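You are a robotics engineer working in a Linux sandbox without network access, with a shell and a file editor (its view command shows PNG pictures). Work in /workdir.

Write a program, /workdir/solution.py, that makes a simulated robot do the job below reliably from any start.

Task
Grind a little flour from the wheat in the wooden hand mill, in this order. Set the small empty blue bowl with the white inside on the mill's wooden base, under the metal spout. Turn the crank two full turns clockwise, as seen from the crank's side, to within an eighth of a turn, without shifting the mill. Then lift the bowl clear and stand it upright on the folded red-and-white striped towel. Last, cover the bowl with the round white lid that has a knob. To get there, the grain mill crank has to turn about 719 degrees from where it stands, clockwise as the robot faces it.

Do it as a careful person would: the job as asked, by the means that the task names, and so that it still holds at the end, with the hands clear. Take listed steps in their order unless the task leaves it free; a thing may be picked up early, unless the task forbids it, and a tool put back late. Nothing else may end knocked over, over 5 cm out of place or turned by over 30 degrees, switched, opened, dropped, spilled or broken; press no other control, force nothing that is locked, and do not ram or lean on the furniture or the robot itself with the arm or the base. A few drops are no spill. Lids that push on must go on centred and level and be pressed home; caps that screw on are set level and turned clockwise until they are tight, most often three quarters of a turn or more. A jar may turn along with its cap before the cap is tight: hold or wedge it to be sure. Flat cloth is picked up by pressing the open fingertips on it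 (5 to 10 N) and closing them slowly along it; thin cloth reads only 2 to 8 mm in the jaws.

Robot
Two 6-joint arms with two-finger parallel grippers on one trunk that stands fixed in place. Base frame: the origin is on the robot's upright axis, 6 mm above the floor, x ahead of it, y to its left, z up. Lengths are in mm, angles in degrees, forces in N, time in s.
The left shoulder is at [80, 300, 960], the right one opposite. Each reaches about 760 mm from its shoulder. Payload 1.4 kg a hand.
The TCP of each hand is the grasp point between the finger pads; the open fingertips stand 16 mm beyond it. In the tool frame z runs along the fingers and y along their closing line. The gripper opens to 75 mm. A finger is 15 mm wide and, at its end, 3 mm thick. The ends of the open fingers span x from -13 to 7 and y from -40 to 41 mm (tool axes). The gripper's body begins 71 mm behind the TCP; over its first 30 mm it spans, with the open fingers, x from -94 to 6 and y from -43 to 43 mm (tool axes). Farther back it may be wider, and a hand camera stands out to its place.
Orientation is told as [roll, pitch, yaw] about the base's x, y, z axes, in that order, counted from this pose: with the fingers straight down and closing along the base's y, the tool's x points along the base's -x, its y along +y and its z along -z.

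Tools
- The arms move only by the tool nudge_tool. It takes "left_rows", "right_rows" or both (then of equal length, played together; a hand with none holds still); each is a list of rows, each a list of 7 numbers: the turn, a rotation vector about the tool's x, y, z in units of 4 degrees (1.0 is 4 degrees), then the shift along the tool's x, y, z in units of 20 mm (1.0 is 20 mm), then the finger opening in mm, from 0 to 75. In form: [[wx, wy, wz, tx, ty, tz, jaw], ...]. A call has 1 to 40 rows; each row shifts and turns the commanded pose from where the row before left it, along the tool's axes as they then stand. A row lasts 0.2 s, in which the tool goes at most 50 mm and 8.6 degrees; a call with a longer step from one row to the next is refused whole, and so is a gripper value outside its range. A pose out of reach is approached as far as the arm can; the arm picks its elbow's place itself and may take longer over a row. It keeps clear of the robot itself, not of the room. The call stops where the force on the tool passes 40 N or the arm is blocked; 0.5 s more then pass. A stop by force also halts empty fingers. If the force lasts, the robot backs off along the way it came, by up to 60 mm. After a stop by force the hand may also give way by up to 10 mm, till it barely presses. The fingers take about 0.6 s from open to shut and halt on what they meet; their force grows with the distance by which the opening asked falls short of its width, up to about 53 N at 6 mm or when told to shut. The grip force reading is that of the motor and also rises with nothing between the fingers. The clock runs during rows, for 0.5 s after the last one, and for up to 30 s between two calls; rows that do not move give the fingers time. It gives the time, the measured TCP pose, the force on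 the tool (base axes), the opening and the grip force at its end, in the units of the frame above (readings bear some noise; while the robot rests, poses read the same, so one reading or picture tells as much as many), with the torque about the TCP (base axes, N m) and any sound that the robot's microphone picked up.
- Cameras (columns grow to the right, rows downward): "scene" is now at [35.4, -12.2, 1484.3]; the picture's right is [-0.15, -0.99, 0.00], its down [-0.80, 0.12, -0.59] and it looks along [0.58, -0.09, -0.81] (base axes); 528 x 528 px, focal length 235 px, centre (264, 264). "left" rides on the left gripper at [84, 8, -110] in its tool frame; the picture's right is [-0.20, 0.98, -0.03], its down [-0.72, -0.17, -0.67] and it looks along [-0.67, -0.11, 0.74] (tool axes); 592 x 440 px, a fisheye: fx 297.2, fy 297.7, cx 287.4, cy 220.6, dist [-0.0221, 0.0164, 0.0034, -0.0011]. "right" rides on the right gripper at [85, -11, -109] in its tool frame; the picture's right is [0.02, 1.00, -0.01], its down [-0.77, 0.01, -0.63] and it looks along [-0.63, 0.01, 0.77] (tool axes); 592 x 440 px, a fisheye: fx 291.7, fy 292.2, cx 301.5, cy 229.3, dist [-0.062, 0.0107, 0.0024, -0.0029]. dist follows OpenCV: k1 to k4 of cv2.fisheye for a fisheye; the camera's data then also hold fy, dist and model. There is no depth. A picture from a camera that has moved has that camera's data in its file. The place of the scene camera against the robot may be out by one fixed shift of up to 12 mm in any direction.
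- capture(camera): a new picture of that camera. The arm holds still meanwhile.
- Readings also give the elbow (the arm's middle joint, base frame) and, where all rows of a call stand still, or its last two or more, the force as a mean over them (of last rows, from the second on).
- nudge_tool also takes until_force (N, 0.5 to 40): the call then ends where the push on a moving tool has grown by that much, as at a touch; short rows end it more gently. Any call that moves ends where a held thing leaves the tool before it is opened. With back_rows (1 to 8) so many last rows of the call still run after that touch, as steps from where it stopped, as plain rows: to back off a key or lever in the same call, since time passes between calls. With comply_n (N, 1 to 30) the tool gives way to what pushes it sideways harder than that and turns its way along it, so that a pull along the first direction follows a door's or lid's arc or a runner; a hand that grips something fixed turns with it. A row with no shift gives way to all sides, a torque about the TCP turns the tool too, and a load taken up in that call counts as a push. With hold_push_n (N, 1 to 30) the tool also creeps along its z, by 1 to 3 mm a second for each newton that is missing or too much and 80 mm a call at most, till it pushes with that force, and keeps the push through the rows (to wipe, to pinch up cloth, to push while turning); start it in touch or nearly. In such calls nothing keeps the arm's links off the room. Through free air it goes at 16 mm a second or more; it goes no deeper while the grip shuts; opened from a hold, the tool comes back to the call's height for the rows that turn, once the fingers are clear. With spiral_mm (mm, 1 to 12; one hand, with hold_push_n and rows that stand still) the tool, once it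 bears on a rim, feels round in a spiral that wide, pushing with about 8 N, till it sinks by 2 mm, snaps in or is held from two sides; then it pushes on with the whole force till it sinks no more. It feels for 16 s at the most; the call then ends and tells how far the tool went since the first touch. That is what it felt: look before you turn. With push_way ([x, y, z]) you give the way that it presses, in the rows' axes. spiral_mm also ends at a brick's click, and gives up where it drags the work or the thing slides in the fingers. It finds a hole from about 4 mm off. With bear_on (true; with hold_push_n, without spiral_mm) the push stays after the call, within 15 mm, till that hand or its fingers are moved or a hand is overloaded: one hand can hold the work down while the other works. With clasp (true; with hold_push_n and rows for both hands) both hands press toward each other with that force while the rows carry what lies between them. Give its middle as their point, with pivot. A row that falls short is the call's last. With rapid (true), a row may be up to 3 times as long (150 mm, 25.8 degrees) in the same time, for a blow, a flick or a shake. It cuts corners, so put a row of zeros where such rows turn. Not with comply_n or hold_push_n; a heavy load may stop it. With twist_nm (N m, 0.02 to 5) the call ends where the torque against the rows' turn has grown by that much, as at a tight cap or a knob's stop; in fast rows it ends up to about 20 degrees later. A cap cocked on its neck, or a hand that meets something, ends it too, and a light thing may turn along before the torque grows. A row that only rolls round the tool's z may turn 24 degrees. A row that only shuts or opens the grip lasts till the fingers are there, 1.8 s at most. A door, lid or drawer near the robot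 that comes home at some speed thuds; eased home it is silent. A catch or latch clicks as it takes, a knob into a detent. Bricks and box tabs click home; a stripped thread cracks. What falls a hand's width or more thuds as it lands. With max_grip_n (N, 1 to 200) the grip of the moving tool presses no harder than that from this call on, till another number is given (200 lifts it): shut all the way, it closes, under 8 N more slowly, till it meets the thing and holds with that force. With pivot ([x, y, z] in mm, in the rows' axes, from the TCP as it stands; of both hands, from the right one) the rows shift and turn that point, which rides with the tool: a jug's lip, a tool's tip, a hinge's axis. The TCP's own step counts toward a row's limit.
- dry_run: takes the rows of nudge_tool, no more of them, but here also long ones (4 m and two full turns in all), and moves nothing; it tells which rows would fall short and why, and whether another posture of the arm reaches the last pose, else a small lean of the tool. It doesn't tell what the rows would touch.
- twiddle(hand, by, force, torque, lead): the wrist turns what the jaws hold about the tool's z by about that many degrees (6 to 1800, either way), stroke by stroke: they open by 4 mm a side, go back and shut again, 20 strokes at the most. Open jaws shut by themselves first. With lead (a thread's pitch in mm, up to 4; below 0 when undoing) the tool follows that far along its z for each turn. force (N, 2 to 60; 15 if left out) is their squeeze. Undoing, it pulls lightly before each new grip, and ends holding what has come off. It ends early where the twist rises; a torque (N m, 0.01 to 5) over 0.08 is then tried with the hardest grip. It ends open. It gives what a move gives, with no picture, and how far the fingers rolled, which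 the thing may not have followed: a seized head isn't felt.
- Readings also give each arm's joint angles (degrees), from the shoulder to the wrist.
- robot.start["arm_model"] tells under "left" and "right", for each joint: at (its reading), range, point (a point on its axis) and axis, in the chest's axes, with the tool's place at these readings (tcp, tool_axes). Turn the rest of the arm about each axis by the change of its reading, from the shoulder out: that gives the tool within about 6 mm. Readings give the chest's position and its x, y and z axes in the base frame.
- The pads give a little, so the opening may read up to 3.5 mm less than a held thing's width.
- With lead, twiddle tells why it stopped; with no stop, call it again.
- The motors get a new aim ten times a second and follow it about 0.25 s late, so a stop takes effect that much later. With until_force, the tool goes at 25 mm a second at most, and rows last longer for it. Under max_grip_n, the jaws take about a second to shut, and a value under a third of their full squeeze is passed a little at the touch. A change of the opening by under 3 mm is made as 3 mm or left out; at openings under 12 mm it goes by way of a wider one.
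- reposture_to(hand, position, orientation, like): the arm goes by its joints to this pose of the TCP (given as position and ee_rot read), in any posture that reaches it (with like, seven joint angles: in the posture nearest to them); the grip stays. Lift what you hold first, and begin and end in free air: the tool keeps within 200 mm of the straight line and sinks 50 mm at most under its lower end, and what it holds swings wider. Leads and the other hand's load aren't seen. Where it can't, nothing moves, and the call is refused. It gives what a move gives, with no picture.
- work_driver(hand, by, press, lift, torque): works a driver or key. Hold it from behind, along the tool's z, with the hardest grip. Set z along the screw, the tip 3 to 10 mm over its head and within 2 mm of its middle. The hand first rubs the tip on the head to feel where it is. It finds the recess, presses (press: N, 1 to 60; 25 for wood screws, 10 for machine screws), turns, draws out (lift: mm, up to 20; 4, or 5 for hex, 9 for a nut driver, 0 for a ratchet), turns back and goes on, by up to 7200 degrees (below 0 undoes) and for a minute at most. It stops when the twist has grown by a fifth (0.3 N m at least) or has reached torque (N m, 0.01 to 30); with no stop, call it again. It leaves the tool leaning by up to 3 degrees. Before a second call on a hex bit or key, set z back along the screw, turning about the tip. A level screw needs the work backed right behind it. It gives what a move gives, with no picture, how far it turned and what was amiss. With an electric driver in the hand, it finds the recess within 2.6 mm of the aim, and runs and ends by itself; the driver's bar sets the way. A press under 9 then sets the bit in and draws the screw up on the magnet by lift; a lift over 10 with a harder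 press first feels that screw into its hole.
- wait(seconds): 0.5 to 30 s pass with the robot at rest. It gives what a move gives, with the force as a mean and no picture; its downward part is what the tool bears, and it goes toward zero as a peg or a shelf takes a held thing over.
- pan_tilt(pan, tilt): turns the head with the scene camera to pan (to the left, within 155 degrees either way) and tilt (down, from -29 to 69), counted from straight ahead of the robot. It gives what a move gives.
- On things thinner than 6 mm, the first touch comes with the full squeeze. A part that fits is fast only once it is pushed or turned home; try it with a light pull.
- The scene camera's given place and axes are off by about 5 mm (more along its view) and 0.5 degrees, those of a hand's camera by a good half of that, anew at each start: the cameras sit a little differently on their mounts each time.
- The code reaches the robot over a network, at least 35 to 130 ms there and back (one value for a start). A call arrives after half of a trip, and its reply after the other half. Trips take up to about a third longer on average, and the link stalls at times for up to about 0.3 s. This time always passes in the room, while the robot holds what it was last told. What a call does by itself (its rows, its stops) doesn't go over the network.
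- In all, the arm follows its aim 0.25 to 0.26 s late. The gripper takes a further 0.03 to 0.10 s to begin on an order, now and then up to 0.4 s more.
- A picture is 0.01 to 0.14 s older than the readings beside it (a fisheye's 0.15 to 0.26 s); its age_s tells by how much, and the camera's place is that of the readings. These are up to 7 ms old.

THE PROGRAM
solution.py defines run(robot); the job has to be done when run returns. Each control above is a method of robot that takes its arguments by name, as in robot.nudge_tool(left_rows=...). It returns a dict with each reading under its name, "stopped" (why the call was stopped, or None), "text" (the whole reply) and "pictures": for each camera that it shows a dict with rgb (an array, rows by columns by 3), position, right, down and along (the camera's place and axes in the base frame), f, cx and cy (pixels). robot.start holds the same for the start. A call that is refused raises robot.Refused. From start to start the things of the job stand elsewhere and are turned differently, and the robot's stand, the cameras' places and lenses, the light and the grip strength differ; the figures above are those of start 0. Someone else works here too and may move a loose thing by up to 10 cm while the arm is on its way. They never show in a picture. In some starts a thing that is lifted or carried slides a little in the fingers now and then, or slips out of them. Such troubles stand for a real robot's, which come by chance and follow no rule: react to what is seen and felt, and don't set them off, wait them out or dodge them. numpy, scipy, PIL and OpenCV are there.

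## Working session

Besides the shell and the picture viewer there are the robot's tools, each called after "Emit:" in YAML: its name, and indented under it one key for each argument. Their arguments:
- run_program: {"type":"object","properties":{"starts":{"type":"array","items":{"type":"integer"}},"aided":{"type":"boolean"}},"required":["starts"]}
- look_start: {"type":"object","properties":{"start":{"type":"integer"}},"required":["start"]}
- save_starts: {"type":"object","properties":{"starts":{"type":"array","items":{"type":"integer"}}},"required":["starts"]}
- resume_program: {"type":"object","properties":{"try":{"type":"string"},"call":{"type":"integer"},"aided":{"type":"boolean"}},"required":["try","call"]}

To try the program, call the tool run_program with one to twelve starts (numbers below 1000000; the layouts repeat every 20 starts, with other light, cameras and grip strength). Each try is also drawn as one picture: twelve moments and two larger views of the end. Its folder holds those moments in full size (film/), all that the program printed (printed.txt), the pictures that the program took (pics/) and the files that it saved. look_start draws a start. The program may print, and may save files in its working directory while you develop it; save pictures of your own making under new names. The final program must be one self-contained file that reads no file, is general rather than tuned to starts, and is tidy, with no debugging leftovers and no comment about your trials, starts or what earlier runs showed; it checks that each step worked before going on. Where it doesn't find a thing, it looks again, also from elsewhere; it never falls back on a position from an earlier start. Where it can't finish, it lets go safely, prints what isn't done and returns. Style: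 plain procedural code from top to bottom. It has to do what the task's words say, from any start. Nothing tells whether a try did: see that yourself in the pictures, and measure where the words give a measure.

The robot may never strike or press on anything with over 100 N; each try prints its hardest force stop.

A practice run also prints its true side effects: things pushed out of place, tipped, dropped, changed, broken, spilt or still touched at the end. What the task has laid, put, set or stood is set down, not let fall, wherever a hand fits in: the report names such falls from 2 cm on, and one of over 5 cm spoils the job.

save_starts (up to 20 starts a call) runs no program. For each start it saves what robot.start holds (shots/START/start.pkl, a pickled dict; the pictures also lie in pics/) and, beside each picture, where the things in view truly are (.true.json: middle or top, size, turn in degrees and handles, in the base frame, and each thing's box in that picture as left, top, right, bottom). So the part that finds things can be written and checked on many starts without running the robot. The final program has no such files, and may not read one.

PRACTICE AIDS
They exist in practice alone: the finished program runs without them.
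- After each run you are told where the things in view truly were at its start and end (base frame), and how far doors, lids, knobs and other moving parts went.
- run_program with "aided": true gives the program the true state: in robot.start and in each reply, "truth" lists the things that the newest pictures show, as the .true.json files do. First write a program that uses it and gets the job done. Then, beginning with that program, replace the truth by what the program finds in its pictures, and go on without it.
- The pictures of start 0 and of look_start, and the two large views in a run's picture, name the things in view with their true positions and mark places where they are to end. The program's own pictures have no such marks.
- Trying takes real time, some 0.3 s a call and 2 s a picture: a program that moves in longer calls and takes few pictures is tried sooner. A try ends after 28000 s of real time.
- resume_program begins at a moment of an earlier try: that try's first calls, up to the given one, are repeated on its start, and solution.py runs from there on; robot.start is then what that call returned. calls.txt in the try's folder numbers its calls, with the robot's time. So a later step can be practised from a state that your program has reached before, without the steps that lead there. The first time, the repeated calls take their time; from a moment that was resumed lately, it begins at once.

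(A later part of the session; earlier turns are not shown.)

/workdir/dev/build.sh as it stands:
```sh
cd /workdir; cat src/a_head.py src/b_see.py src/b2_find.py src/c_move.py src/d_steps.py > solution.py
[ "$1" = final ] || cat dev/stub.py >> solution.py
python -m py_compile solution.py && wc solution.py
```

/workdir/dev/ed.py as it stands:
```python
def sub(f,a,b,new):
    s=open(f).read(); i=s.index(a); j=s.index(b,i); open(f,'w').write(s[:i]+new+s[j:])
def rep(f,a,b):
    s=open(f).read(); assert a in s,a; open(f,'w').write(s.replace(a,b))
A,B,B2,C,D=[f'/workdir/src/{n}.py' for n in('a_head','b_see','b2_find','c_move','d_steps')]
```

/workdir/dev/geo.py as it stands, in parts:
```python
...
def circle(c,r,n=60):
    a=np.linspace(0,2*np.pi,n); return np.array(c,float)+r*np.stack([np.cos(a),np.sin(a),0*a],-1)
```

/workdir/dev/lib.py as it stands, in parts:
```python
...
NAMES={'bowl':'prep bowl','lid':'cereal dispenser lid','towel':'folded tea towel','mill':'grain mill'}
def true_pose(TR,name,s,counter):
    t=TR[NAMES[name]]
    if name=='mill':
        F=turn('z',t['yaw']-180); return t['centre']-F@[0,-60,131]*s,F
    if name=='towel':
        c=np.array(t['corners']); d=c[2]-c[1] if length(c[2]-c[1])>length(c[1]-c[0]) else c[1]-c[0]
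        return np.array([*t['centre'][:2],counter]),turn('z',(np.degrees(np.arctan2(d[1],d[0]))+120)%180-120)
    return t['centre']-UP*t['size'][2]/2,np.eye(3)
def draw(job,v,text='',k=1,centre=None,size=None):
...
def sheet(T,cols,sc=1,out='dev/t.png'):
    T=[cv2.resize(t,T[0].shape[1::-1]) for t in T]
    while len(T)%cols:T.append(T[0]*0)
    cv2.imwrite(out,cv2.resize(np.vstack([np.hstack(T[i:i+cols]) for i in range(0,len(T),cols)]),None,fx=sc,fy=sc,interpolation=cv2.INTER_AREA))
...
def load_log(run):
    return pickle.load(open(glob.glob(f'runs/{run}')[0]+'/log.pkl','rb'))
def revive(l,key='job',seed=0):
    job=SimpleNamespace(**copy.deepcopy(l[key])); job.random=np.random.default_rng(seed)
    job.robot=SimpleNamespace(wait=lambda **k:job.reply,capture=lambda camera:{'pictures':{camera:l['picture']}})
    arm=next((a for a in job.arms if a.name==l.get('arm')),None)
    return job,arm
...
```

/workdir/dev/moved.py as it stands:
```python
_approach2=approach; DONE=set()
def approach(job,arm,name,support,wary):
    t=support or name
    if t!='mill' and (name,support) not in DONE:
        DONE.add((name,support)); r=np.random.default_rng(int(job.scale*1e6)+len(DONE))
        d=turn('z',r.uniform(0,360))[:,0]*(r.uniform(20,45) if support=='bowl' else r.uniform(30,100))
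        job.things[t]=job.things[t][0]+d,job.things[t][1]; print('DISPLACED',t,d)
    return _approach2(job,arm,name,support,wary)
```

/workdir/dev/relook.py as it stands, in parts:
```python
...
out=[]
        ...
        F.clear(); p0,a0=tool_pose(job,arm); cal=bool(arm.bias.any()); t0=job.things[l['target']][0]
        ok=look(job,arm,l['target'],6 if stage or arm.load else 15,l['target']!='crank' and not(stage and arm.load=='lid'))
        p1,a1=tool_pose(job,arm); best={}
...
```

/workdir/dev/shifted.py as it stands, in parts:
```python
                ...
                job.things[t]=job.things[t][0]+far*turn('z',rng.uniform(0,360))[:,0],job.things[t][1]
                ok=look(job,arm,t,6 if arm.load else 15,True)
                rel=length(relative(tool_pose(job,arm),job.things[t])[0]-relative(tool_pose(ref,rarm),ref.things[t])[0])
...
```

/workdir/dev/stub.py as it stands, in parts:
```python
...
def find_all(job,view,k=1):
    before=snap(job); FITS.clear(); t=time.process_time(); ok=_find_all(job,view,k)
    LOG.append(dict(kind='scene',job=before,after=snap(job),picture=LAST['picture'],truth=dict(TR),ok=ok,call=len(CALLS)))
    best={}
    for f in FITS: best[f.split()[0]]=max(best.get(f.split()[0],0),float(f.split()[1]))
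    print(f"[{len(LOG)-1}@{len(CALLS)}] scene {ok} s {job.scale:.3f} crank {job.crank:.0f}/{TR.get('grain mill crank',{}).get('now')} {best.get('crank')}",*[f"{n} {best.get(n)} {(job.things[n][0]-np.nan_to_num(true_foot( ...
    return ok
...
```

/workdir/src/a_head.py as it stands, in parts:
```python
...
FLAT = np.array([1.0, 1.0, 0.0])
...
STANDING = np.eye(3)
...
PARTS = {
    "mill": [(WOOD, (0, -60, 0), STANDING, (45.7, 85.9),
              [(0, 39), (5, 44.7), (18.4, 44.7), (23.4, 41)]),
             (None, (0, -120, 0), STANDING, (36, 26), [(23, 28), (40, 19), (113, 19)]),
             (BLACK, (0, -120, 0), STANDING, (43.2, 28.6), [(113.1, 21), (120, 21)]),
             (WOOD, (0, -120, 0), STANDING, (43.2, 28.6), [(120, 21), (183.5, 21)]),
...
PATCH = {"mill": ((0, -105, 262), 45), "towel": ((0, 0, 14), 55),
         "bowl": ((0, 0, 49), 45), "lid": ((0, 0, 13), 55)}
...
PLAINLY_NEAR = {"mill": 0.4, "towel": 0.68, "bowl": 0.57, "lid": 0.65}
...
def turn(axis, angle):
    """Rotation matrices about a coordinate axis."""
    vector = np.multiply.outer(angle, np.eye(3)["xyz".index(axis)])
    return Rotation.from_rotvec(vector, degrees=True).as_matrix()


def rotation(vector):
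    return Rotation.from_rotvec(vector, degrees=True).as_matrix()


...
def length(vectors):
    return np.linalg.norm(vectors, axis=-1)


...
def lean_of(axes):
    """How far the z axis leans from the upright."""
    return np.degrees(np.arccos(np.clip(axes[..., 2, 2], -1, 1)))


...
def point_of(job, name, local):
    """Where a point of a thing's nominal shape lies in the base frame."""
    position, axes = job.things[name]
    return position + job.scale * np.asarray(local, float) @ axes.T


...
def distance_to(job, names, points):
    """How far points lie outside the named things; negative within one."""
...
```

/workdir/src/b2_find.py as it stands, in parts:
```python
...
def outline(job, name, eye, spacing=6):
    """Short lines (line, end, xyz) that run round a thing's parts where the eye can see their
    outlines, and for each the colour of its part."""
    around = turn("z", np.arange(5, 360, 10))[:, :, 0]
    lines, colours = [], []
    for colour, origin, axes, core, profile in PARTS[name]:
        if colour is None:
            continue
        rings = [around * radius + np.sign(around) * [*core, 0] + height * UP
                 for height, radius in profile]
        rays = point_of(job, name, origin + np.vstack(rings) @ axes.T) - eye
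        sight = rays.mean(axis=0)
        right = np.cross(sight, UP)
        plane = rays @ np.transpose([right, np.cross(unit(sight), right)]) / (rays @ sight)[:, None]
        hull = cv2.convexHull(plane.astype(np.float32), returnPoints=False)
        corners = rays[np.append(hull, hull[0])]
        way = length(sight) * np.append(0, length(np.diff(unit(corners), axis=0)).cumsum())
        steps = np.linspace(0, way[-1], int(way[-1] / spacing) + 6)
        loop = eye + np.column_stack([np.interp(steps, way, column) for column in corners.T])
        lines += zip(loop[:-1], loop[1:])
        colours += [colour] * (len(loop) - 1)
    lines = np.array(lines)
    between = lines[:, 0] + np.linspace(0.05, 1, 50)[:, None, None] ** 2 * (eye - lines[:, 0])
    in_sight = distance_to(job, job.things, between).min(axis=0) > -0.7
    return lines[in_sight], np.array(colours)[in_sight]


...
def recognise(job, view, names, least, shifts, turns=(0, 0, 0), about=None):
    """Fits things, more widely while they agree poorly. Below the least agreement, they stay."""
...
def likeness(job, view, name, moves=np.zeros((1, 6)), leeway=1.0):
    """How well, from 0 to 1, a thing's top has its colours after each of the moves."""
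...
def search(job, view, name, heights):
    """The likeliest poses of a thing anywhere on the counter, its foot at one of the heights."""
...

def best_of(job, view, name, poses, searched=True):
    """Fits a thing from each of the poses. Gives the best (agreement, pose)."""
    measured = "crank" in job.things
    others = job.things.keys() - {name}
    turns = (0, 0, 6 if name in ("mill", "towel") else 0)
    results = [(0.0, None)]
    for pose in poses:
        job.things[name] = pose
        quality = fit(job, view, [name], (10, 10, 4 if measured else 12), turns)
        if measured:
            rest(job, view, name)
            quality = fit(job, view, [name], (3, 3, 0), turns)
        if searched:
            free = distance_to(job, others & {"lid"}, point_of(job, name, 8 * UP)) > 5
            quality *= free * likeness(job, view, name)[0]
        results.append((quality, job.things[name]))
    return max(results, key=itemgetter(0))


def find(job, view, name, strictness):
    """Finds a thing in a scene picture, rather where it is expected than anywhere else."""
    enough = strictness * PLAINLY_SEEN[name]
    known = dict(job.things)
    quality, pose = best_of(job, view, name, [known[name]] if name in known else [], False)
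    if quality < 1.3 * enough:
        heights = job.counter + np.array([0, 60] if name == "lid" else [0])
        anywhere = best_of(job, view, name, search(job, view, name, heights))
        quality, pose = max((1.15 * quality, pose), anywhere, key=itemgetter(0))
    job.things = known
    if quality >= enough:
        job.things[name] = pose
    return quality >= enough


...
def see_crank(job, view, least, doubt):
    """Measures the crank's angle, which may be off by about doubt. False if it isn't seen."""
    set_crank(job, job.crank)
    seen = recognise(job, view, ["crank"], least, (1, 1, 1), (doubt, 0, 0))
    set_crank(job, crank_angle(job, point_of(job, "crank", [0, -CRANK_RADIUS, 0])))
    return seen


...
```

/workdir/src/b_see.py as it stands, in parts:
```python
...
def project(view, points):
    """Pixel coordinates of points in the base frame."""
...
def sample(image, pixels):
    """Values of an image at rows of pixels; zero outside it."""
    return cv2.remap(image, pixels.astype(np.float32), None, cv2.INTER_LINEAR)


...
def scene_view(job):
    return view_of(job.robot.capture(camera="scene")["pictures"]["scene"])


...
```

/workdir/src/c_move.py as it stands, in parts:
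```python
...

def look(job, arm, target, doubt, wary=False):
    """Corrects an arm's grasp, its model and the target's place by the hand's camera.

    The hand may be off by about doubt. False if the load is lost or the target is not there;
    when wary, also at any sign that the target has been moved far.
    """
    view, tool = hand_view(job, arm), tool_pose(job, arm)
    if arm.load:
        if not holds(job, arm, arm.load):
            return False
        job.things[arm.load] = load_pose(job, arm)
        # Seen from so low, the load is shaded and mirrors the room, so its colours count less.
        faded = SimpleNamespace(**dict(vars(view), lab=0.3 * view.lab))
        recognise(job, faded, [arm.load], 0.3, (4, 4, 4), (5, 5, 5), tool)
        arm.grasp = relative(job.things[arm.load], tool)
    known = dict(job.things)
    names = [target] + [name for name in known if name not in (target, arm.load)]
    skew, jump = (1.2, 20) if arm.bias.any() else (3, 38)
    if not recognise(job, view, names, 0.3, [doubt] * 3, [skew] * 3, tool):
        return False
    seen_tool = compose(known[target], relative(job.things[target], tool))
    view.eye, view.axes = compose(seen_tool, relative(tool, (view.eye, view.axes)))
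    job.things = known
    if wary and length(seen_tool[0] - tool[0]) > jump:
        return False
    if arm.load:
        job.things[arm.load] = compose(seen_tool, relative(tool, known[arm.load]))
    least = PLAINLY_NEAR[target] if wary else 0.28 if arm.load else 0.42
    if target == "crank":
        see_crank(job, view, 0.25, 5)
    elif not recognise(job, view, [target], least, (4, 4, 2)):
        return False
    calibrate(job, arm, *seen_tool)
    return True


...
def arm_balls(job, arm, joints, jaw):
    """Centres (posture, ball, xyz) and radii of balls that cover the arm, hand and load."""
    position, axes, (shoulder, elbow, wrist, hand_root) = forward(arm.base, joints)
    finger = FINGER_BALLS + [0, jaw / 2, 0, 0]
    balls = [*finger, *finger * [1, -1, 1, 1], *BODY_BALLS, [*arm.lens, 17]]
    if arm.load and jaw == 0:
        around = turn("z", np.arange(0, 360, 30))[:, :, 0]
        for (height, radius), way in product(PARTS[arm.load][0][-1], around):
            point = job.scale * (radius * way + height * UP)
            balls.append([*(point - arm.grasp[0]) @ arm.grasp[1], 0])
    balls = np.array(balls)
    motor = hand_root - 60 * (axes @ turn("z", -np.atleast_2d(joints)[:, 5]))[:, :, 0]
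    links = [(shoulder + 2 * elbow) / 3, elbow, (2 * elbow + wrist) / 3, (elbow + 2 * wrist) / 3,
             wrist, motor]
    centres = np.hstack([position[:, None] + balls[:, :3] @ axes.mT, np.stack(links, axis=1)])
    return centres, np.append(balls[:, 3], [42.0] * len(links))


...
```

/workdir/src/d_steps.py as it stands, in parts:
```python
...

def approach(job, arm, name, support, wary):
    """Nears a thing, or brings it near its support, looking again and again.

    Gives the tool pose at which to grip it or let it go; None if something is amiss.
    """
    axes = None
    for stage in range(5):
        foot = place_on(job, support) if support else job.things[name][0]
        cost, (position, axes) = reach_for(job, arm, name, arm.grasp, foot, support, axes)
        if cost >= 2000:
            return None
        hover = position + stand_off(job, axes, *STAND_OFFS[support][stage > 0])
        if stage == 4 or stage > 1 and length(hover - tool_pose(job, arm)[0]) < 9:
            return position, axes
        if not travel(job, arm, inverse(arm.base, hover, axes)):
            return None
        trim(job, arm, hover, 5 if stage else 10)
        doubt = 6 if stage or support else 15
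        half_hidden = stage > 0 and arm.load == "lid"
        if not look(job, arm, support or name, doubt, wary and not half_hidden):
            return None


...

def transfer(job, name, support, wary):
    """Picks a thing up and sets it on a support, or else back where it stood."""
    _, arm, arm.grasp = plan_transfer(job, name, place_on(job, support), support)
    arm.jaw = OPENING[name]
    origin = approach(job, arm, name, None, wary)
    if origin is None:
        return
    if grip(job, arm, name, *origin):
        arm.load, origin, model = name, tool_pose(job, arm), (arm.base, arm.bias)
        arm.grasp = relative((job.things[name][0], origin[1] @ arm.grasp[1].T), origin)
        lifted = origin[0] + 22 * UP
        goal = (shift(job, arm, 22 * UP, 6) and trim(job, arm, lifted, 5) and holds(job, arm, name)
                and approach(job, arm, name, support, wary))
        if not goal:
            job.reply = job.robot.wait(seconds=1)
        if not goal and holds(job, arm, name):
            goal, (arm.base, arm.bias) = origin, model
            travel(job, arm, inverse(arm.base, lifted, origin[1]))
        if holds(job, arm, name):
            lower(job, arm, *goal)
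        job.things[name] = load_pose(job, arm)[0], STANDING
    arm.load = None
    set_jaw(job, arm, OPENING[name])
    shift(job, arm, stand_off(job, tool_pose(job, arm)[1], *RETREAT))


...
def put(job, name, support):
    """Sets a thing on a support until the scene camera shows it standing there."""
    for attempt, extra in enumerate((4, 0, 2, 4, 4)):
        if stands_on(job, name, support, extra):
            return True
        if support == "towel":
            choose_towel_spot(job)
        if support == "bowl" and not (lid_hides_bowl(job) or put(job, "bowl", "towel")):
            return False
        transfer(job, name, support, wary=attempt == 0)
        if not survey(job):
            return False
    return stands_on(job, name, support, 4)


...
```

```bash
cd /workdir && sh dev/build.sh final && cp solution.py solution_025.py && sh dev/build.sh && cat dev/moved.py >> solution.py && python -m py_compile solution.py && echo ok
```

```text
 1063  6532 50122 solution.py
 1144  6846 55429 solution.py
ok
```

Emit:
run_program:
  starts: [32108,32215,32314,33003]
  aided: true

```text
start 32108: the program ran to its end; ended at 444 s after 209 calls; force stops 0; side effects: none; picture: runs/025_start32108/film.png
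truly, at the start (base frame, mm): prep bowl middle [486.0, 154.0, 910.0], turned 89.0 degrees; grain mill's tray top [585.0, 44.0, 909.0], turned -158.0 degrees; grain mill crank middle [555.0, -147.0, 1030.0], turned to 0.6 degrees (shut 0.0, open 360.0); folded tea towel middle [636.0, 217.0, 893.0]; cereal dispenser lid middle [496.0, 392.0, 907.0], turned 86.0 degrees; rolling pin middle [450.0, -188.0, 724.0], turned -86.0 degrees; rolling pin drawer middle [574.0, -327.0, 718.0], slid to 67.4 (shut 0.0, open 393.0); cutting board middle [588.0, -122.0, 707.0], turned -87.0 degrees; baking tool drawer middle [596.0, 355.0, 719.0], slid to 0.0 (shut 0.0, open 393.0); grain mill middle [607.0, -10.0, 1013.0], turned -158.0 degrees; juice glass middle [686.0, 447.0, 932.0], turned 121.0 degrees
truly, at the end (base frame, mm): prep bowl middle [646.0, 217.0, 920.0], turned 109.0 degrees; grain mill's tray top [585.0, 44.0, 909.0], turned -158.0 degrees; grain mill crank middle [555.0, -146.0, 1037.0], turned to 712.9 degrees (shut 0.0, open 360.0); folded tea towel middle [637.0, 217.0, 892.0]; cereal dispenser lid middle [645.0, 216.0, 966.0], turned 68.0 degrees; rolling pin middle [450.0, -188.0, 724.0], turned -86.0 degrees
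truly, parts that move: grain mill crank turns from 0 (shut) to 360 (open) degrees: 0.6 at the start, 0.6 to 712.9 on the way, 712.9 at the end; rolling pin drawer slides from 0 (shut) to 393 (open) mm: 67.4 at the start, 67.4 to 67.4 on the way, 67.4 at the end; baking tool drawer slides from 0 (shut) to 393 (open) mm: 0 at the start, 0 to 0 on the way, 0 at the end; cookie cutter drawer slides from 0 (shut) to 393 (open) mm: 0 at the start, 0 to 0 on the way, 0 at the end
The flour is ground, and the bowl stands covered on the towel. 209 calls 115 s cpu

start 32215: the program ran to its end; ended at 697 s after 313 calls; force stops 0; side effects: none; picture: runs/025_start32215/film.png
truly, at the start (base frame, mm): prep bowl middle [460.0, -236.0, 1009.0], turned 72.0 degrees; grain mill's tray top [580.0, -370.0, 1008.0], turned 177.0 degrees; grain mill crank middle [460.0, -546.0, 1142.0], turned to 0.6 degrees (shut 0.0, open 360.0); folded tea towel middle [659.0, -196.0, 990.0]; cereal dispenser lid middle [492.0, -81.0, 1006.0], turned 64.0 degrees; grain mill middle [576.0, -434.0, 1123.0], turned 177.0 degrees; spatula middle [548.0, 186.0, 783.0], turned -7.0 degrees; spatula middle [539.0, 116.0, 783.0], turned -6.0 degrees; pastry brush middle [518.0, 54.0, 784.0], turned -8.0 degrees; whisk middle [542.0, -16.0, 804.0], turned -7.0 degrees
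truly, at the end (base frame, mm): prep bowl middle [651.0, -193.0, 1020.0], turned 97.0 degrees; grain mill's tray top [580.0, -370.0, 1008.0], turned 177.0 degrees; grain mill crank middle [460.0, -546.0, 1146.0], turned to 715.9 degrees (shut 0.0, open 360.0); folded tea towel middle [661.0, -195.0, 990.0]; cereal dispenser lid middle [642.0, -195.0, 1071.0], turned 34.0 degrees; grain mill middle [576.0, -435.0, 1123.0], turned 177.0 degrees
truly, parts that move: grain mill crank turns from 0 (shut) to 360 (open) degrees: 0.6 at the start, -0.2 to 715.9 on the way, 715.9 at the end; baking tool drawer slides from 0 (shut) to 434 (open) mm: 86.2 at the start, 86.2 to 86.2 on the way, 86.2 at the end; rolling pin drawer slides from 0 (shut) to 434 (open) mm: 0 at the start, 0 to 0 on the way, 0 at the end
Not done: covering the bowl. 313 calls 236 s cpu

start 32314: the program ran to its end; ended at 569 s after 196 calls; force stops 0; side effects: none; picture: runs/025_start32314/film.png
truly, at the start (base frame, mm): prep bowl middle [485.0, 60.0, 972.0], turned 77.0 degrees; grain mill's tray top [582.0, -71.0, 972.0], turned 177.0 degrees; grain mill crank middle [467.0, -242.0, 1101.0], turned to 0.6 degrees (shut 0.0, open 360.0); folded tea towel middle [667.0, 108.0, 954.0]; cereal dispenser lid middle [545.0, 345.0, 969.0], turned 17.0 degrees; whisk middle [571.0, 363.0, 772.0], turned -4.0 degrees; wooden spoon middle [570.0, 299.0, 752.0], turned -4.0 degrees; baking tool drawer middle [578.0, 364.0, 768.0], slid to 57.8 (shut 0.0, open 420.0); rolling pin drawer middle [515.0, -360.0, 767.0], slid to 66.3 (shut 0.0, open 420.0); pastry brush middle [545.0, 429.0, 754.0], turned -5.0 degrees; rolling pin middle [396.0, -193.0, 772.0], turned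 -94.0 degrees; grain mill middle [579.0, -134.0, 1082.0], turned 177.0 degrees; juice glass middle [734.0, 283.0, 992.0], turned 118.0 degrees; spatula middle [562.0, 490.0, 753.0], turned -4.0 degrees
truly, at the end (base frame, mm): prep bowl middle [600.0, 87.0, 983.0], turned 67.0 degrees; grain mill's tray top [582.0, -71.0, 972.0], turned 177.0 degrees; grain mill crank middle [467.0, -242.0, 1109.0], turned to 711.4 degrees (shut 0.0, open 360.0); folded tea towel middle [667.0, 109.0, 954.0]; cereal dispenser lid middle [545.0, 345.0, 969.0], turned 17.0 degrees; rolling pin middle [396.0, -193.0, 772.0], turned -94.0 degrees; rolling pin drawer middle [515.0, -360.0, 767.0], slid to 66.3 (shut 0.0, open 420.0); whisk middle [571.0, 363.0, 772.0], turned -4.0 degrees; grain mill middle [579.0, -134.0, 1082.0], turned 177.0 degrees; baking tool drawer middle [578.0, 364.0, 768.0], slid to 57.8 (shut 0.0, open 420.0); pastry brush middle [545.0, 429.0, 754.0], turned -5.0 degrees
truly, parts that move: grain mill crank turns from 0 (shut) to 360 (open) degrees: 0.6 at the start, 0.6 to 711.4 on the way, 711.4 at the end; baking tool drawer slides from 0 (shut) to 420 (open) mm: 57.8 at the start, 57.8 to 57.8 on the way, 57.8 at the end; rolling pin drawer slides from 0 (shut) to 420 (open) mm: 66.3 at the start, 66.3 to 66.3 on the way, 66.3 at the end
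Not done: standing the bowl on the towel, and covering it. 196 calls 253 s cpu

start 33003: the program ran to its end; ended at 489 s after 176 calls; force stops 0; side effects: none; picture: runs/025_start33003/film.png
truly, at the start (base frame, mm): prep bowl middle [587.0, -130.0, 881.0], turned 104.0 degrees; grain mill's tray top [692.0, -227.0, 880.0], turned -165.0 degrees; grain mill crank middle [643.0, -406.0, 997.0], turned to 0.6 degrees (shut 0.0, open 360.0); folded tea towel middle [735.0, -56.0, 864.0]; cereal dispenser lid middle [581.0, 1.0, 878.0], turned 93.0 degrees; spatula middle [599.0, 348.0, 683.0], turned 6.0 degrees; pastry brush middle [599.0, 230.0, 684.0], turned 5.0 degrees; spatula middle [605.0, 287.0, 683.0], turned 6.0 degrees; whisk middle [633.0, 176.0, 703.0], turned 5.0 degrees; grain mill middle [707.0, -281.0, 980.0], turned -165.0 degrees; baking tool drawer middle [639.0, 178.0, 697.0], slid to 35.4 (shut 0.0, open 379.0); orange half middle [756.0, 330.0, 881.0], turned 148.0 degrees; wooden spoon middle [642.0, 118.0, 683.0], turned 6.0 degrees; side plate middle [786.0, 310.0, 866.0], turned 147.0 degrees; juice glass middle [770.0, 155.0, 903.0], turned 122.0 degrees; orange half middle [814.0, 292.0, 880.0], turned 147.0 degrees
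truly, at the end (base frame, mm): prep bowl middle [758.0, 24.0, 887.0], turned 139.0 degrees; grain mill's tray top [692.0, -227.0, 880.0], turned -165.0 degrees; grain mill crank middle [643.0, -406.0, 1006.0], turned to 708.9 degrees (shut 0.0, open 360.0); folded tea towel middle [735.0, -56.0, 864.0]; cereal dispenser lid middle [581.0, 1.0, 878.0], turned 93.0 degrees
truly, parts that move: grain mill crank turns from 0 (shut) to 360 (open) degrees: 0.6 at the start, 0.6 to 708.9 on the way, 708.9 at the end; baking tool drawer slides from 0 (shut) to 379 (open) mm: 35.4 at the start, 35.4 to 35.4 on the way, 35.4 at the end; rolling pin drawer slides from 0 (shut) to 379 (open) mm: 0 at the start, 0 to 0 on the way, 0 at the end; thermometer button slides from 0 (shut) to 3 (open) mm: -0 at the start, -0 to -0 on the way, -0 at the end
Not done: standing the bowl on the towel, and covering it. 176 calls 187 s cpu
```

```bash
cd /workdir && for r in runs/025_start32215 runs/025_start32314 runs/025_start33003; do echo == $r; sed -n '/DISPLACED towel/,$p' $r/trace.txt | sed -E 's/ s [01]\.[0-9]+ crank [^b]*bowl/ bowl/; s/ r \[[^]]*\]//; s/mill [0-9.]+ \[[^]]*\]//; s/  +/ /g' | cut -c1-175 | head -52; done
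```

```text
== runs/025_start32215
DISPLACED towel [ -5.1 -44. 0. ]
 [21@129] look right towel True bowl 0.44, bowl 0.43, bowl 0.43, all 0.86, towel 0.73 d [ 9.9 1.8 -3.1] | rel err [17.7 48.9 -2.1] lean 2/3 2.3s
 [22@134] look right towel True bowl 0.40, bowl 0.44, bowl 0.40, all 0.99, towel 0.75 d [-1.6 -0.3 0.4] | rel err [14.7 47.9 -0.6] lean 2/3 2.3s
 approach [ 15. 34. 62. 33. 11. -13.] tip 0 gap 16 bias [ 5.2 -6. 4.2] [-0.4 0.8 -0.3 -0.9 -2.4 0.5]
 @140 lower [ 1. 3. 18.] [ 1. 2. 10.] [3. 1. 4.] [2. 1. 3.] [2. 0. 2.] [2. 0. 2.] [ 0.2 -1.3 -0. ]
[23@144] scene True bowl 1.13 [16. -4. -0.] lid 1.43 [12. -0. 3.] towel 1.24 [13. -2. 3.] 51 14.9s
bowl>towel right cost 0.4 tilt 50 side 57 spot [-12.4 -6.4]
 [24@147] look right bowl True all 0.87, bowl 0.56, bowl 0.57, bowl 0.57 d [-7.2 -5. 3. ] 2.7s
 [25@150] look right bowl True all 0.77, bowl 0.45, bowl 0.45, bowl 0.45 d [-0.6 3.5 -1.6] 1.8s
 approach [ 15. 38. 53. 40. 8. -12.] tip 0 gap 21 bias [-2.1 -1. 2.2] [-0.3 0.5 -0.4 -0.8 0.4 1.8]
 @155 grip True 4.4 [-0.3 -2.3 -1.4] [-0.6 0.8 0.1]
 [26@161] look right towel True bowl 0.64, all 0.95, towel 0.92 d [ 0.2 -3.4 -0.6] | rel err [-2.3 1. -0.8] lean 3/3 1.5s
 [27@166] look right towel True bowl 0.66, all 1.08, towel 0.95 d [ 0.8 -0.3 0.4] | rel err [-3.5 -0.4 0.5] lean 1/2 1.7s
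 approach [ 17. 39. 52. 39. 3. -20.] tip 0 gap 17 bias [-0.6 -2.4 3.4] [-0.6 0.6 -0.4 -0.5 0.4 2.1]
 @172 lower [ 1. 1. 20.] [ 1. 1. 15.] [2. 1. 6.] [3. 1. 4.] [3. 0. 2.] [ 1. -0. 2.] [ 0.1 -0.9 0.3]
[28@176] scene True bowl 0.94 [14. -3. 2.] lid 1.43 [12. -0. 3.] towel 1.23 [12. -2. 3.] 37 9.5s
DISPLACED lid [-58.3 -17.5 0. ]
lid>bowl right cost 6.1 tilt 55 side 0 spot [0 0]
 [29@179] look right lid False all 0.41, all 0.50, all 0.53 d [0. 0. 0.] 4.4s
 approach None bias [-0.6 -2.4 3.4] [-0.6 0.6 -0.4 -0.5 0.4 2.1]
[30@181] scene True bowl 0.93 [13. -3. 2.] lid 1.42 [12. -0. 3.] towel 1.23 [12. -2. 3.] 37 9.6s
lid>bowl right cost 6.0 tilt 55 side 0 spot [0 0]
 [31@184] look right lid True all 0.94, lid 1.15 d [-1.2 0.4 1.2] 1.7s
 [32@188] look right lid True all 0.94, lid 1.15 d [ 1.3 -0.5 -0.2] 1.7s
 approach [ 27. 10. 101. 14. -2. -3.] tip 0 gap 10 bias [ 1.2 -2.1 6.6] [-0.6 0.6 -0.4 0.1 0.2 1.7]
 @191 grip True 32.5 [ 0.8 0.7 -3.1] [-0.3 -0.2 -0.3]
DISPLACED bowl [29.8 -4.9 0. ]
 [33@196] look right bowl True lid 0.68, all 0.52, all 0.91, bowl 0.87 d [33.1 -0.4 -1.5] | rel err [3.5 2.1 1.6] lean 8/9 3.1s
 [34@199] look right bowl True lid 0.66, all 0.60, bowl 0.60, bowl 0.60, bowl 0.60 d [-2.4 -3.8 1. ] | rel err [ 2.3 -0. 1.3] lean 2/4 2.0s
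 approach [11. 36. 54. 31. 2. -1.] tip 3 gap 19 bias [30.3 -2.3 21.3] [-1. 1.8 -0.3 0.9 -0.3 1. ]
 @204 lower [ 2. -1. 7.] [ 1. -1. 3.] [ 0. -1. 1.] [ 0. -0. 0.] [-1. 1. 3.] [-0. 0.5 -0.3]
[35@208] scene True bowl None [ 41. -10. 4.] lid 1.63 [13. -2. 4.] towel None [12. -2. 3.] 19 6.3s
lid>bowl right cost 1.6 tilt 58 side 0 spot [0 0]
 [36@211] look right lid True all 0.80, lid 0.80 d [-30.4 3.6 1.4] 1.7s
 [37@216] look right lid True all 0.81, lid 0.78 d [ 0.3 1.9 -2.3] 1.7s
 approach [10. 36. 51. 34. -3. -3.] tip 0 gap 23 bias [6. 0.8 9.6] [-0.5 0.5 -0.3 1.1 0.3 1.8]
 @222 grip True 32.5 [-0.5 -0.6 -4. ] [ 0. -0.4 0.1]
 [38@228] look right bowl True lid 0.73, all 0.58, all 0.93, bowl 0.94 d [29.6 -5. -1.4] | rel err [3.6 1. 1.1] lean 4/5 3.0s
 [39@233] look right bowl True lid 0.71, all 0.65, bowl 0.64 d [-1.4 -4.4 0.7] | rel err [2. 0.1 1.2] lean 0/1 1.7s
 approach [11. 36. 53. 31. 2. -1.] tip 0 gap 18 bias [27.6 -3. 15.1] [-1.3 1.5 -0.3 0. -0.2 1.2]
 @239 lower [-1. -2. 22.] [ 0. 0. 15.] [1. 0. 3.] [2. 0. 1.] [1. 0. 1.] [-1. 0. 1.] [ 0.1 0.3 -0.4]
[40@243] scene True bowl None [ 41. -10. 4.] lid 1.51 [14. -3. 4.] towel None [12. -2. 3.] 19 4.9s
lid>bowl right cost 1.6 tilt 61 side 0 spot [0 0]
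 [41@246] look right lid True all 0.78, lid 0.79 d [-30. 6.7 0.9] 1.8s
 [42@250] look right lid True all 0.75, lid 0.74 d [-0.1 1.3 -1.8] 1.5s
 approach [10. 34. 56. 28. -3. -3.] tip 0 gap 23 bias [4.4 1.9 5.7] [-0.6 0.2 -0.3 0.6 0.7 2. ]
 @255 grip True 32.2 [ 0. -0.4 -4.2] [-0.3 -0.4 0.2]
 [43@261] look right bowl True lid 0.52, lid 0.50, lid 0.11, all 0.57, all 0.90, bowl 0.91 d [29.2 -5.5 -1.3] | rel err [2.8 2.2 2.3] lean 2/2 3.7s
 [44@265] look right bowl True lid 0.51, lid 0.13, lid 0.17, all 0.59, all 0.54, all 0.52, bowl 0.55, bowl 0.55, bowl 0.55 d [-0.7 -4.5 0. ] | rel err [1.9 0.6 1.3] lean 1/1 5
 approach [11. 34. 57. 27. 1. -2.] tip 0 gap 16 bias [26.7 -2.3 12. ] [-1.4 1.2 -0.2 -0.3 0. 1.5]
 @271 lower [ 1. 1. 18.] [ 2. 1. 10.] [2. 1. 3.] [1. 1. 2.] [1. 1. 2.] [0. 0. 2.] [ 0.1 -0.8 -0. ]
[45@275] scene True bowl None [ 42. -11. 4.] lid 1.46 [14. -3. 4.] towel None [13. -2. 3.] 19 6.2s
== runs/025_start32314
DISPLACED towel [-32. 33.4 0. ]
The left arm stopped: stopped in row 5 (left hand): the held thing left the tool; the commanded pose is now the measured one
 approach None bias [4.7 1.8 4.5] [ 0. -0.2 -0.2 -0.1 0.7 2.3]
[21@133] scene True bowl 1.09 [7. 1. 9.] lid 1.42 [10. 6. 9.] towel 1.32 [10. 2. 9.] 37 11.1s
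bowl>towel left cost 0.6 tilt 53 side -56 spot [-12.6 6.2]
 [22@136] look left bowl True all 0.95, bowl 0.97 d [2.7 2.1 1.2] 2.0s
 [23@139] look left bowl True all 0.85, bowl 0.82 d [-0.3 -1.8 -1.6] 1.9s
 approach [-38. 41. 54. 31. 1. 16.] tip 0 gap 17 bias [7.6 0.4 7.2] [ 0.1 -0. -0.2 0.4 0.6 2. ]
 @143 grip True 7.5 [ 2. 0.6 -2.2] [ 0.6 -0.3 0.4]
The left arm stopped: stopped in row 8 (left hand): the held thing left the tool; the commanded pose is now the measured one
 approach None bias [7.6 0.4 7.2] [ 0.1 -0. -0.2 0.4 0.6 2. ]
[24@151] scene False bowl 0.87 [ 5. 23. 49.] lid 1.42 [10. 6. 9.] towel None [10. 1. 9.] 35 8.6s
[25@155] scene False bowl 0.94 [ 5. 23. 49.] lid 1.45 [8. 6. 9.] towel None [10. 1. 9.] 21 5.4s
[26@159] scene False bowl 0.79 [ 5. 23. 49.] lid 1.42 [10. 5. 9.] towel None [10. 1. 9.] 21 5.3s
[27@163] scene True bowl 0.87 [ 537. -294. -2.] lid 1.42 [9. 6. 9.] towel 1.06 [12. 4. 9.] 23 6.2s
bowl>towel left cost 3000.2 tilt 50 side 56 spot [-12.7 6. ]
 approach None bias [7.6 0.4 7.2] [ 0.1 -0. -0.2 0.4 0.6 2. ]
[28@166] scene False bowl 0.87 [ 537. -294. -2.] lid 1.42 [10. 6. 9.] towel None [12. 4. 9.] 35 8.5s
[29@170] scene False bowl 0.95 [ 537. -294. -2.] lid 1.45 [8. 6. 9.] towel None [12. 4. 9.] 21 5.3s
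[30@174] scene True bowl 0.8 [ 542. -287. -2.] lid 1.43 [10. 5. 9.] towel 1.05 [13. 3. 9.] 23 5.2s
bowl>towel left cost 3000.2 tilt 50 side 56 spot [-12.7 6. ]
 approach None bias [7.6 0.4 7.2] [ 0.1 -0. -0.2 0.4 0.6 2. ]
[31@177] scene False bowl 0.79 [ 542. -287. -2.] lid 1.41 [10. 5. 9.] towel None [13. 3. 9.] 35 10.4s
[32@181] scene False bowl 0.95 [ 542. -287. -2.] lid 1.45 [8. 6. 9.] towel None [13. 3. 9.] 21 5.5s
[33@185] scene True bowl 0.78 [ 543. -281. -2.] lid 1.42 [10. 5. 9.] towel 1.05 [12. 2. 9.] 23 5.6s
bowl>towel left cost 3000.2 tilt 50 side 56 spot [-12.7 5.9]
 approach None bias [7.6 0.4 7.2] [ 0.1 -0. -0.2 0.4 0.6 2. ]
[34@188] scene False bowl 0.78 [ 543. -281. -2.] lid 1.4 [10. 5. 9.] towel None [12. 2. 9.] 35 9.0s
[35@192] scene False bowl 0.95 [ 543. -281. -2.] lid 1.44 [8. 6. 9.] towel None [12. 2. 9.] 21 5.7s
[36@196] scene True bowl 0.8 [ 542. -276. -2.] lid 1.42 [10. 5. 9.] towel 1.04 [13. 3. 9.] 23 5.9s
Not done: standing the bowl on the towel, and covering it.
== runs/025_start33003
DISPLACED towel [38.7 55.8 0. ]
 [25@158] look right towel True bowl 0.46, bowl 0.45, bowl 0.48, all 0.59, all 0.39, all 0.40, towel 0.27, towel 0.29, towel 0.49 d [-0.6 1.8 0.4] | rel err [-24.9 -57.8 13.5]
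 [26@161] look right towel True bowl 0.64, all 0.61, towel 0.51, towel 0.51, towel 0.51 d [ 0.8 -2.7 -0.6] | rel err [-26.5 -62.9 14.1] lean 10/10 2.0s
 approach [ 24. 73. 36. 2. -18. -23.] tip 12 gap -9 bias [ 0.4 -3.9 -3.6] [-0.2 0.1 -0.2 -2.1 2.6 -1.4]
 @169 lower [ 2. -0. 20.] [ 1. -0. 19.] [ 2. 0. 16.] [ 3. 1. 16.] [ 2. 0. 17.] [ 2. -0. 18.] [ 1. -0. 19.] [ 1. -0. 19.] [ 0.7 -3.1 -0.6]
[27@173] scene True bowl 0.94 [26. 4. -9.] lid 1.52 [15. -2. -2.] towel 1.32 [18. -4. -2.] 37 9.0s
bowl>towel right cost 3002.0 tilt 62 side 50 spot [-13. -5.2]
 approach None bias [ 0.4 -3.9 -3.6] [-0.2 0.1 -0.2 -2.1 2.6 -1.4]
[28@174] scene True bowl 0.94 [24. 5. -8.] lid 1.52 [15. -2. -2.] towel 1.32 [18. -5. -2.] 23 5.1s
bowl>towel right cost 3002.0 tilt 62 side 50 spot [-13. -5.3]
 approach None bias [ 0.4 -3.9 -3.6] [-0.2 0.1 -0.2 -2.1 2.6 -1.4]
[29@175] scene True bowl 0.94 [24. 5. -8.] lid 1.51 [15. -2. -2.] towel 1.31 [18. -4. -2.] 23 5.7s
bowl>towel right cost 3002.0 tilt 62 side 50 spot [-13. -5.3]
 approach None bias [ 0.4 -3.9 -3.6] [-0.2 0.1 -0.2 -2.1 2.6 -1.4]
[30@176] scene True bowl 0.93 [24. 4. -8.] lid 1.52 [15. -2. -2.] towel 1.32 [17. -5. -2.] 23 5.1s
Not done: standing the bowl on the towel, and covering it.
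```

```bash
cd /workdir && cat > dev/lost.py <<'EOF'
exec(open('dev/lib.py').read())
T=[]
for a in sys.argv[1:]:
    r,i=a.split(':'); L,C=load_log(r); l=L[int(i)]
    job,_=revive(l,'after'); v=scene_view(job); TR=l['truth']
    off=job.things['lid'][0]-true_pose(TR,'lid',job.scale,job.counter)[0]
    p=true_pose(TR,'bowl',job.scale,job.counter)[0]+off
    known=dict(job.things)
    q,pose=best_of(job,v,'bowl',[(p,STANDING)],False); job.things['bowl']=pose
    centre,radius=PATCH['bowl']; spiral=turn("z",137.5*np.arange(60))[:,:,0]*np.sqrt(np.arange(60)/60)[:,None]
    c=sample(v.lab,project(v,point_of(job,'bowl',centre+radius*spiral)[None]))[0]
    print(a,'tilt',TR['prep bowl'].get('tilt'),'q %.2f'%q,'err',pose[0]-p,'like',likeness(job,v,'bowl'),c.mean(0),c.std(0))
    raw=SimpleNamespace(things={},scale=1)
    T+=[draw(raw,v,a,4,p,(400,300)),draw(job,v,a,4,p,(400,300))]
    job.things=dict(known); P=search(job,v,'bowl',job.counter+np.array([0]))
    for s in P:
        job.things=dict(known); q,pp=best_of(job,v,'bowl',[s],False); job.things['bowl']=pp
        print('    cand',round(length((s[0]-p)*FLAT)),'-> %.2f'%q,round(length(pp[0]-p)),likeness(job,v,'bowl'))
sheet(T,4,1,'dev/t.jpg')
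EOF
python dev/lost.py 025_start32314:24 025_start32314:25 024_start32108:21 025_start32215:28
```

```text
025_start32314:24 tilt 8 q 0.66 err [-8.4 -3.4 -0. ] like [ True] [80.1 -6.3 10.4] [8.8 0.8 2.5]
    cand 249 -> 0.86 249 [ True]
    cand 258 -> 0.67 264 [ True]
    cand 10 -> 0.66 9 [ True]
    cand 581 -> 0.63 603 [ True]
    cand 464 -> 0.42 431 [ True]
    cand 226 -> 0.67 264 [ True]
    cand 404 -> 0.36 396 [False]
025_start32314:25 tilt 8 q 0.65 err [-8.1 -3.5 -0. ] like [ True] [76.6 -6.2  9.9] [10.1  0.8  2.4]
    cand 247 -> 0.90 251 [ True]
    cand 245 -> 0.64 264 [ True]
    cand 10 -> 0.65 9 [ True]
    cand 465 -> 0.39 433 [ True]
    cand 574 -> 0.64 604 [ True]
    cand 413 -> 0.44 396 [False]
    cand 507 -> 0.32 486 [ True]
024_start32108:21 tilt 16 q 0.85 err [-3.  -7.3  3.3] like [ True] [89.8 -3.1 -0.4] [11.5  1.9  3.2]
    cand 183 -> 0.87 180 [ True]
    cand 9 -> 0.84 7 [ True]
    cand 181 -> 0.76 182 [False]
    cand 364 -> 0.57 358 [ True]
    cand 589 -> 0.53 585 [ True]
    cand 143 -> 0.76 181 [False]
    cand 310 -> 0.24 315 [False]
025_start32215:28 tilt 1 q 0.91 err [ 1.9 -3.1 -0.2] like [ True] [68.2 -2.3 10.4] [8.5 0.6 0.8]
    cand 235 -> 0.62 222 [ True]
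    cand 20 -> 0.92 4 [ True]
    cand 195 -> 0.48 219 [ True]
    cand 234 -> 0.48 220 [ True]
    cand 27 -> 0.91 3 [ True]
    cand 691 -> 0.24 686 [ True]
    cand 645 -> 0.23 642 [ True]
```

View /workdir/dev/t.jpg

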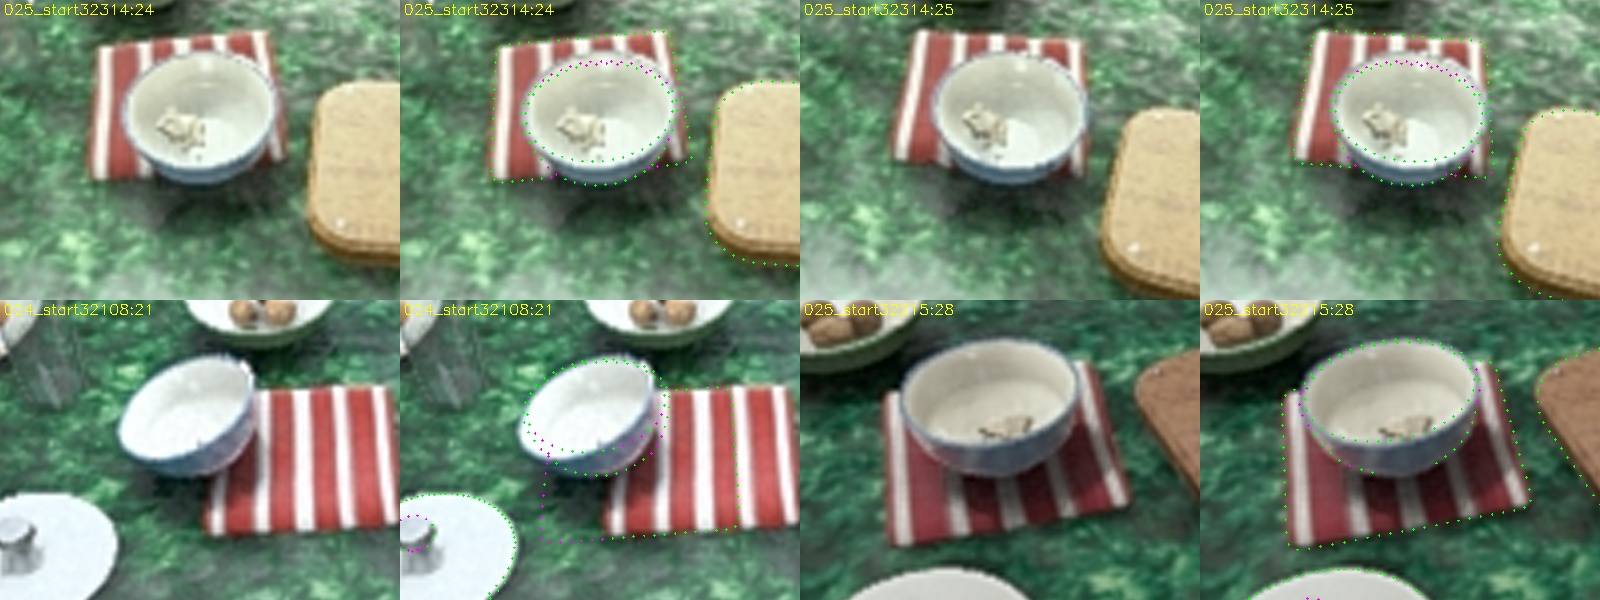

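```bash
cd /workdir && python - <<'EOF'
exec(open('dev/ed.py').read())
rep(B2,'def best_of(','''def free_turns(job, name):
    """By about how much a thing may be turned: a round one leans where it lies across an edge."""
    if name in ("mill", "towel"):
        return 0, 0, 6
    ring = point_of(job, name, (PARTS[name][0][-1][0][1] + 4) * circle(12))
    low = ring[0, 2] < job.counter + 45
    ring[:, 2] = job.counter + 6
    borne = distance_to(job, job.things.keys() & {"mill", "towel"}, ring) < 0
    return (7, 7, 0) if low and borne.any() and not borne.all() else (0, 0, 0)


def best_of(''')
rep(B2,'''    turns = (0, 0, 6 if name in ("mill", "towel") else 0)
''','')
rep(B2,'(10, 10, 4 if measured else 12), turns)','(10, 10, 4 if measured else 12), free_turns(job, name))')
rep(B2,'(3, 3, 0), turns)','(3, 3, 0), free_turns(job, name))')
rep(B2,'''        anywhere = best_of(job, view, name, search(job, view, name, heights))
        quality, pose = max((1.15 * quality, pose), anywhere, key=itemgetter(0))
''','''        poses = [(position, axes) for position, axes in search(job, view, name, heights)
                 if name not in known or length(position - known[name][0]) < 250]
        elsewhere = best_of(job, view, name, poses)
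        quality, pose = max((1.15 * quality, pose), elsewhere, key=itemgetter(0))
''')
rep(A,'def rotation(vector):','''def circle(count):
    """Level unit vectors, evenly spread."""
    return turn("z", (np.arange(count) + 0.5) * 360 / count)[:, :, 0]


def rotation(vector):''')
rep(B2,'around = turn("z", np.arange(5, 360, 10))[:, :, 0]','around = circle(36)')
rep(C,'''        around = turn("z", np.arange(0, 360, 30))[:, :, 0]
''','')
rep(C,'product(PARTS[arm.load][0][-1], around)','product(PARTS[arm.load][0][-1], circle(12))')
sub(C,'def look(','    view, tool = hand_view','''def look(job, arm, target, doubt, strictness=0.5):
    """Corrects an arm's grasp, its model and the target's place by the hand's camera.

    The hand may be off by about doubt. False if the load is lost or the target is not there.
    A leap in the hand's seeming place also tells that the target has been moved.
    """
''')
rep(C,'skew, jump =','skew, leap =')
rep(C,'if wary and length(seen_tool[0] - tool[0]) > jump:','if length(seen_tool[0] - tool[0]) > leap / strictness ** 2:')
sub(C,'    least = PLAINLY_NEAR','        return False\n    calibrate','''    if target == "crank":
        see_crank(job, view, 0.25, 5)
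    elif not recognise(job, view, [target], strictness * PLAINLY_NEAR[target], (4, 4, 2),
                       FLAT * free_turns(job, target)):
''')
rep(D,'def approach(job, arm, name, support, wary):','def approach(job, arm, name, support, strictness):')
rep(D,'doubt, wary and not half_hidden):','doubt, 0.5 if half_hidden else strictness):')
rep(D,'def transfer(job, name, support, wary):','def transfer(job, name, support, strictness):')
rep(D,'name, None, wary)','name, None, strictness)')
rep(D,'name, support, wary))','name, support, strictness))')
rep(D,'enumerate((4, 0, 2, 4, 4))','enumerate((4, 0, 2, 4, 4, 4))')
rep(D,'wary=attempt == 0)','1 - 0.11 * attempt)')
rep('dev/relook.py',"l['target']!='crank' and not(stage and arm.load=='lid'))","1 if l['target']!='crank' and not(stage and arm.load=='lid') else .5)")
rep('dev/shifted.py',"15,True)","15,1)")
EOF
cat > dev/rescene.py <<'EOF'
# replays the surveys of logs with the present source; prints errors against the truth, less the common shift
exec(open('dev/lib.py').read())
cv2.setNumThreads(1)
for a in sys.argv[1:]:
    r,_,ids=a.partition(':'); L,C=load_log(r); out=[]
    for i,l in enumerate(L):
        if l['kind']!='scene' or (ids and str(i) not in ids.split(',')): continue
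        job,_=revive(l); ok=find_all(job,scene_view(job),1); TR=l['truth']
        e={n:job.things[n][0]-true_pose(TR,n,job.scale,job.counter)[0] for n in('bowl','lid','towel') if n in job.things and NAMES[n] in TR}
        m=np.median(list(e.values()),axis=0)
        out.append(f"{i}{'' if ok else ' FAIL'}:"+','.join(f"{length((v-m)*FLAT):.0f}"+(f"(lean{lean_of(job.things[n][1]):.0f}/{TR[NAMES[n]].get('tilt')})" if lean_of(job.things[n][1])>.1 else '') for n,v in e.items()))
    print(r,*out,flush=True)
EOF
export OMP_NUM_THREADS=1 OPENBLAS_NUM_THREADS=1
A="025_start32314:24,25,26 024_start32108:21,23 025_start33003:27 024_start32215:25,32 010_start22 010_start23 010_start24 010_start25 010_start26 010_start27 010_start28 012_start52 019_start13414"
B="023_start22214 010_start29 010_start30 010_start31 010_start33 010_start34 012_start58 019_start9010 023_start29919 023_start31012 023_start31117"
(python dev/rescene.py $A > /tmp/a.txt 2>&1 & python dev/rescene.py $B > /tmp/b.txt 2>&1; wait); cat /tmp/a.txt /tmp/b.txt
```

```text
025_start32314 24 FAIL:17,0,4 25 FAIL:16,0,5 26 FAIL:19,0,3
024_start32108 21:4,4,0 23:5,3,1
025_start33003 27:9,3,3
024_start32215 25:0,1,1 32 FAIL:1(lean3/2),4,80
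010_start22 0:4,1,2 5:3,1,1 16:3,1,1 21:5,2,0 26:2,0,3
010_start23 0:1,1,3 3:1,1,2 8:1,1,1 19:1,1,1 25:2,1,0 30:1,1,2
010_start24 0:1,0,1 5:1,0,0 16 FAIL:1,0,2 17:1,1,0 23:0,0,0 28:0,1,4
010_start25 0:1,0,2 5:1,0,2 16:1,0,2 22:1,1,0 27:0,3,3
010_start26 0:2,2,3 5:1,5,0 16:0,5,0 19:0,5,0 25:8,2,4 30:0,1,10
010_start27 0:4,1,1 5:3,1,0 16:3,0,0 21:0,1,1 29:0,3,0 35:2,1,0
010_start28 0:5,3,3 5:4,4,2 16:5,4,1 21:0,4,1 26:1,1,4
012_start52 0:4,5,3 5:2,5,1 16:1,5,1 21:6,2,3 26:6,3,2 31:0,3,12
019_start13414 0:3,2,3 6:2,3,2 17:2,3,2 22:6,2,0 27:1,0,2 32:2,0,2
023_start22214 0:3,2,1 3:4,2,1 8:3,3,0 19:3,2,0 24:2,0,2 29:2,1,1 33:0,2(lean1/2),1 38:1,1,2
010_start29 0:3,1,5 5:4,5,0 16:4,5,0 21:0,1,3 24:2,3,0 29:1,0,6
010_start30 0:1,1,3 5:1,2,2 16:1,2,2 21:7,1,2 26:0,1,3
010_start31 0:4,0,2 6:2,1,2 17:2,1,2 22:0,1,0 28:1,1,4
010_start33 0:3,0,2 5:1,0,1 16:1,0,2 21:0,2,0 27:0,1,4
010_start34 0:3,1,1 5:2,2,1 16:2,2,1 21:2,1,1 26:2,0,0 31:1,1,1
012_start58 0:4,3,2 5:4,4,0 16:4,4,0 21:8,3,2 26:6,4,2 31:0,0,14 36:2,1,12
019_start9010 0:1,1,4 5:2,3,3 16:2,3,3 21:0,3,2 26:1,2,0
023_start29919 0:2,3,7 5:5,6,0 16:5,6,0 21:2,5,0 26:2,1,1 31:1,0,0 36:1,0,0
023_start31012 0:4,2,1 6:3,2,0 11:2,3,0 22:2,2,0 27:3,1,2 32:3,0,1 37:3,0,1 42:3,0,1
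023_start31117 0:2,2,1 5:1,1,0 16:1,1,0 21:1,0,2 26:4,0,0 31:3,0,0 36:2,0,0
```

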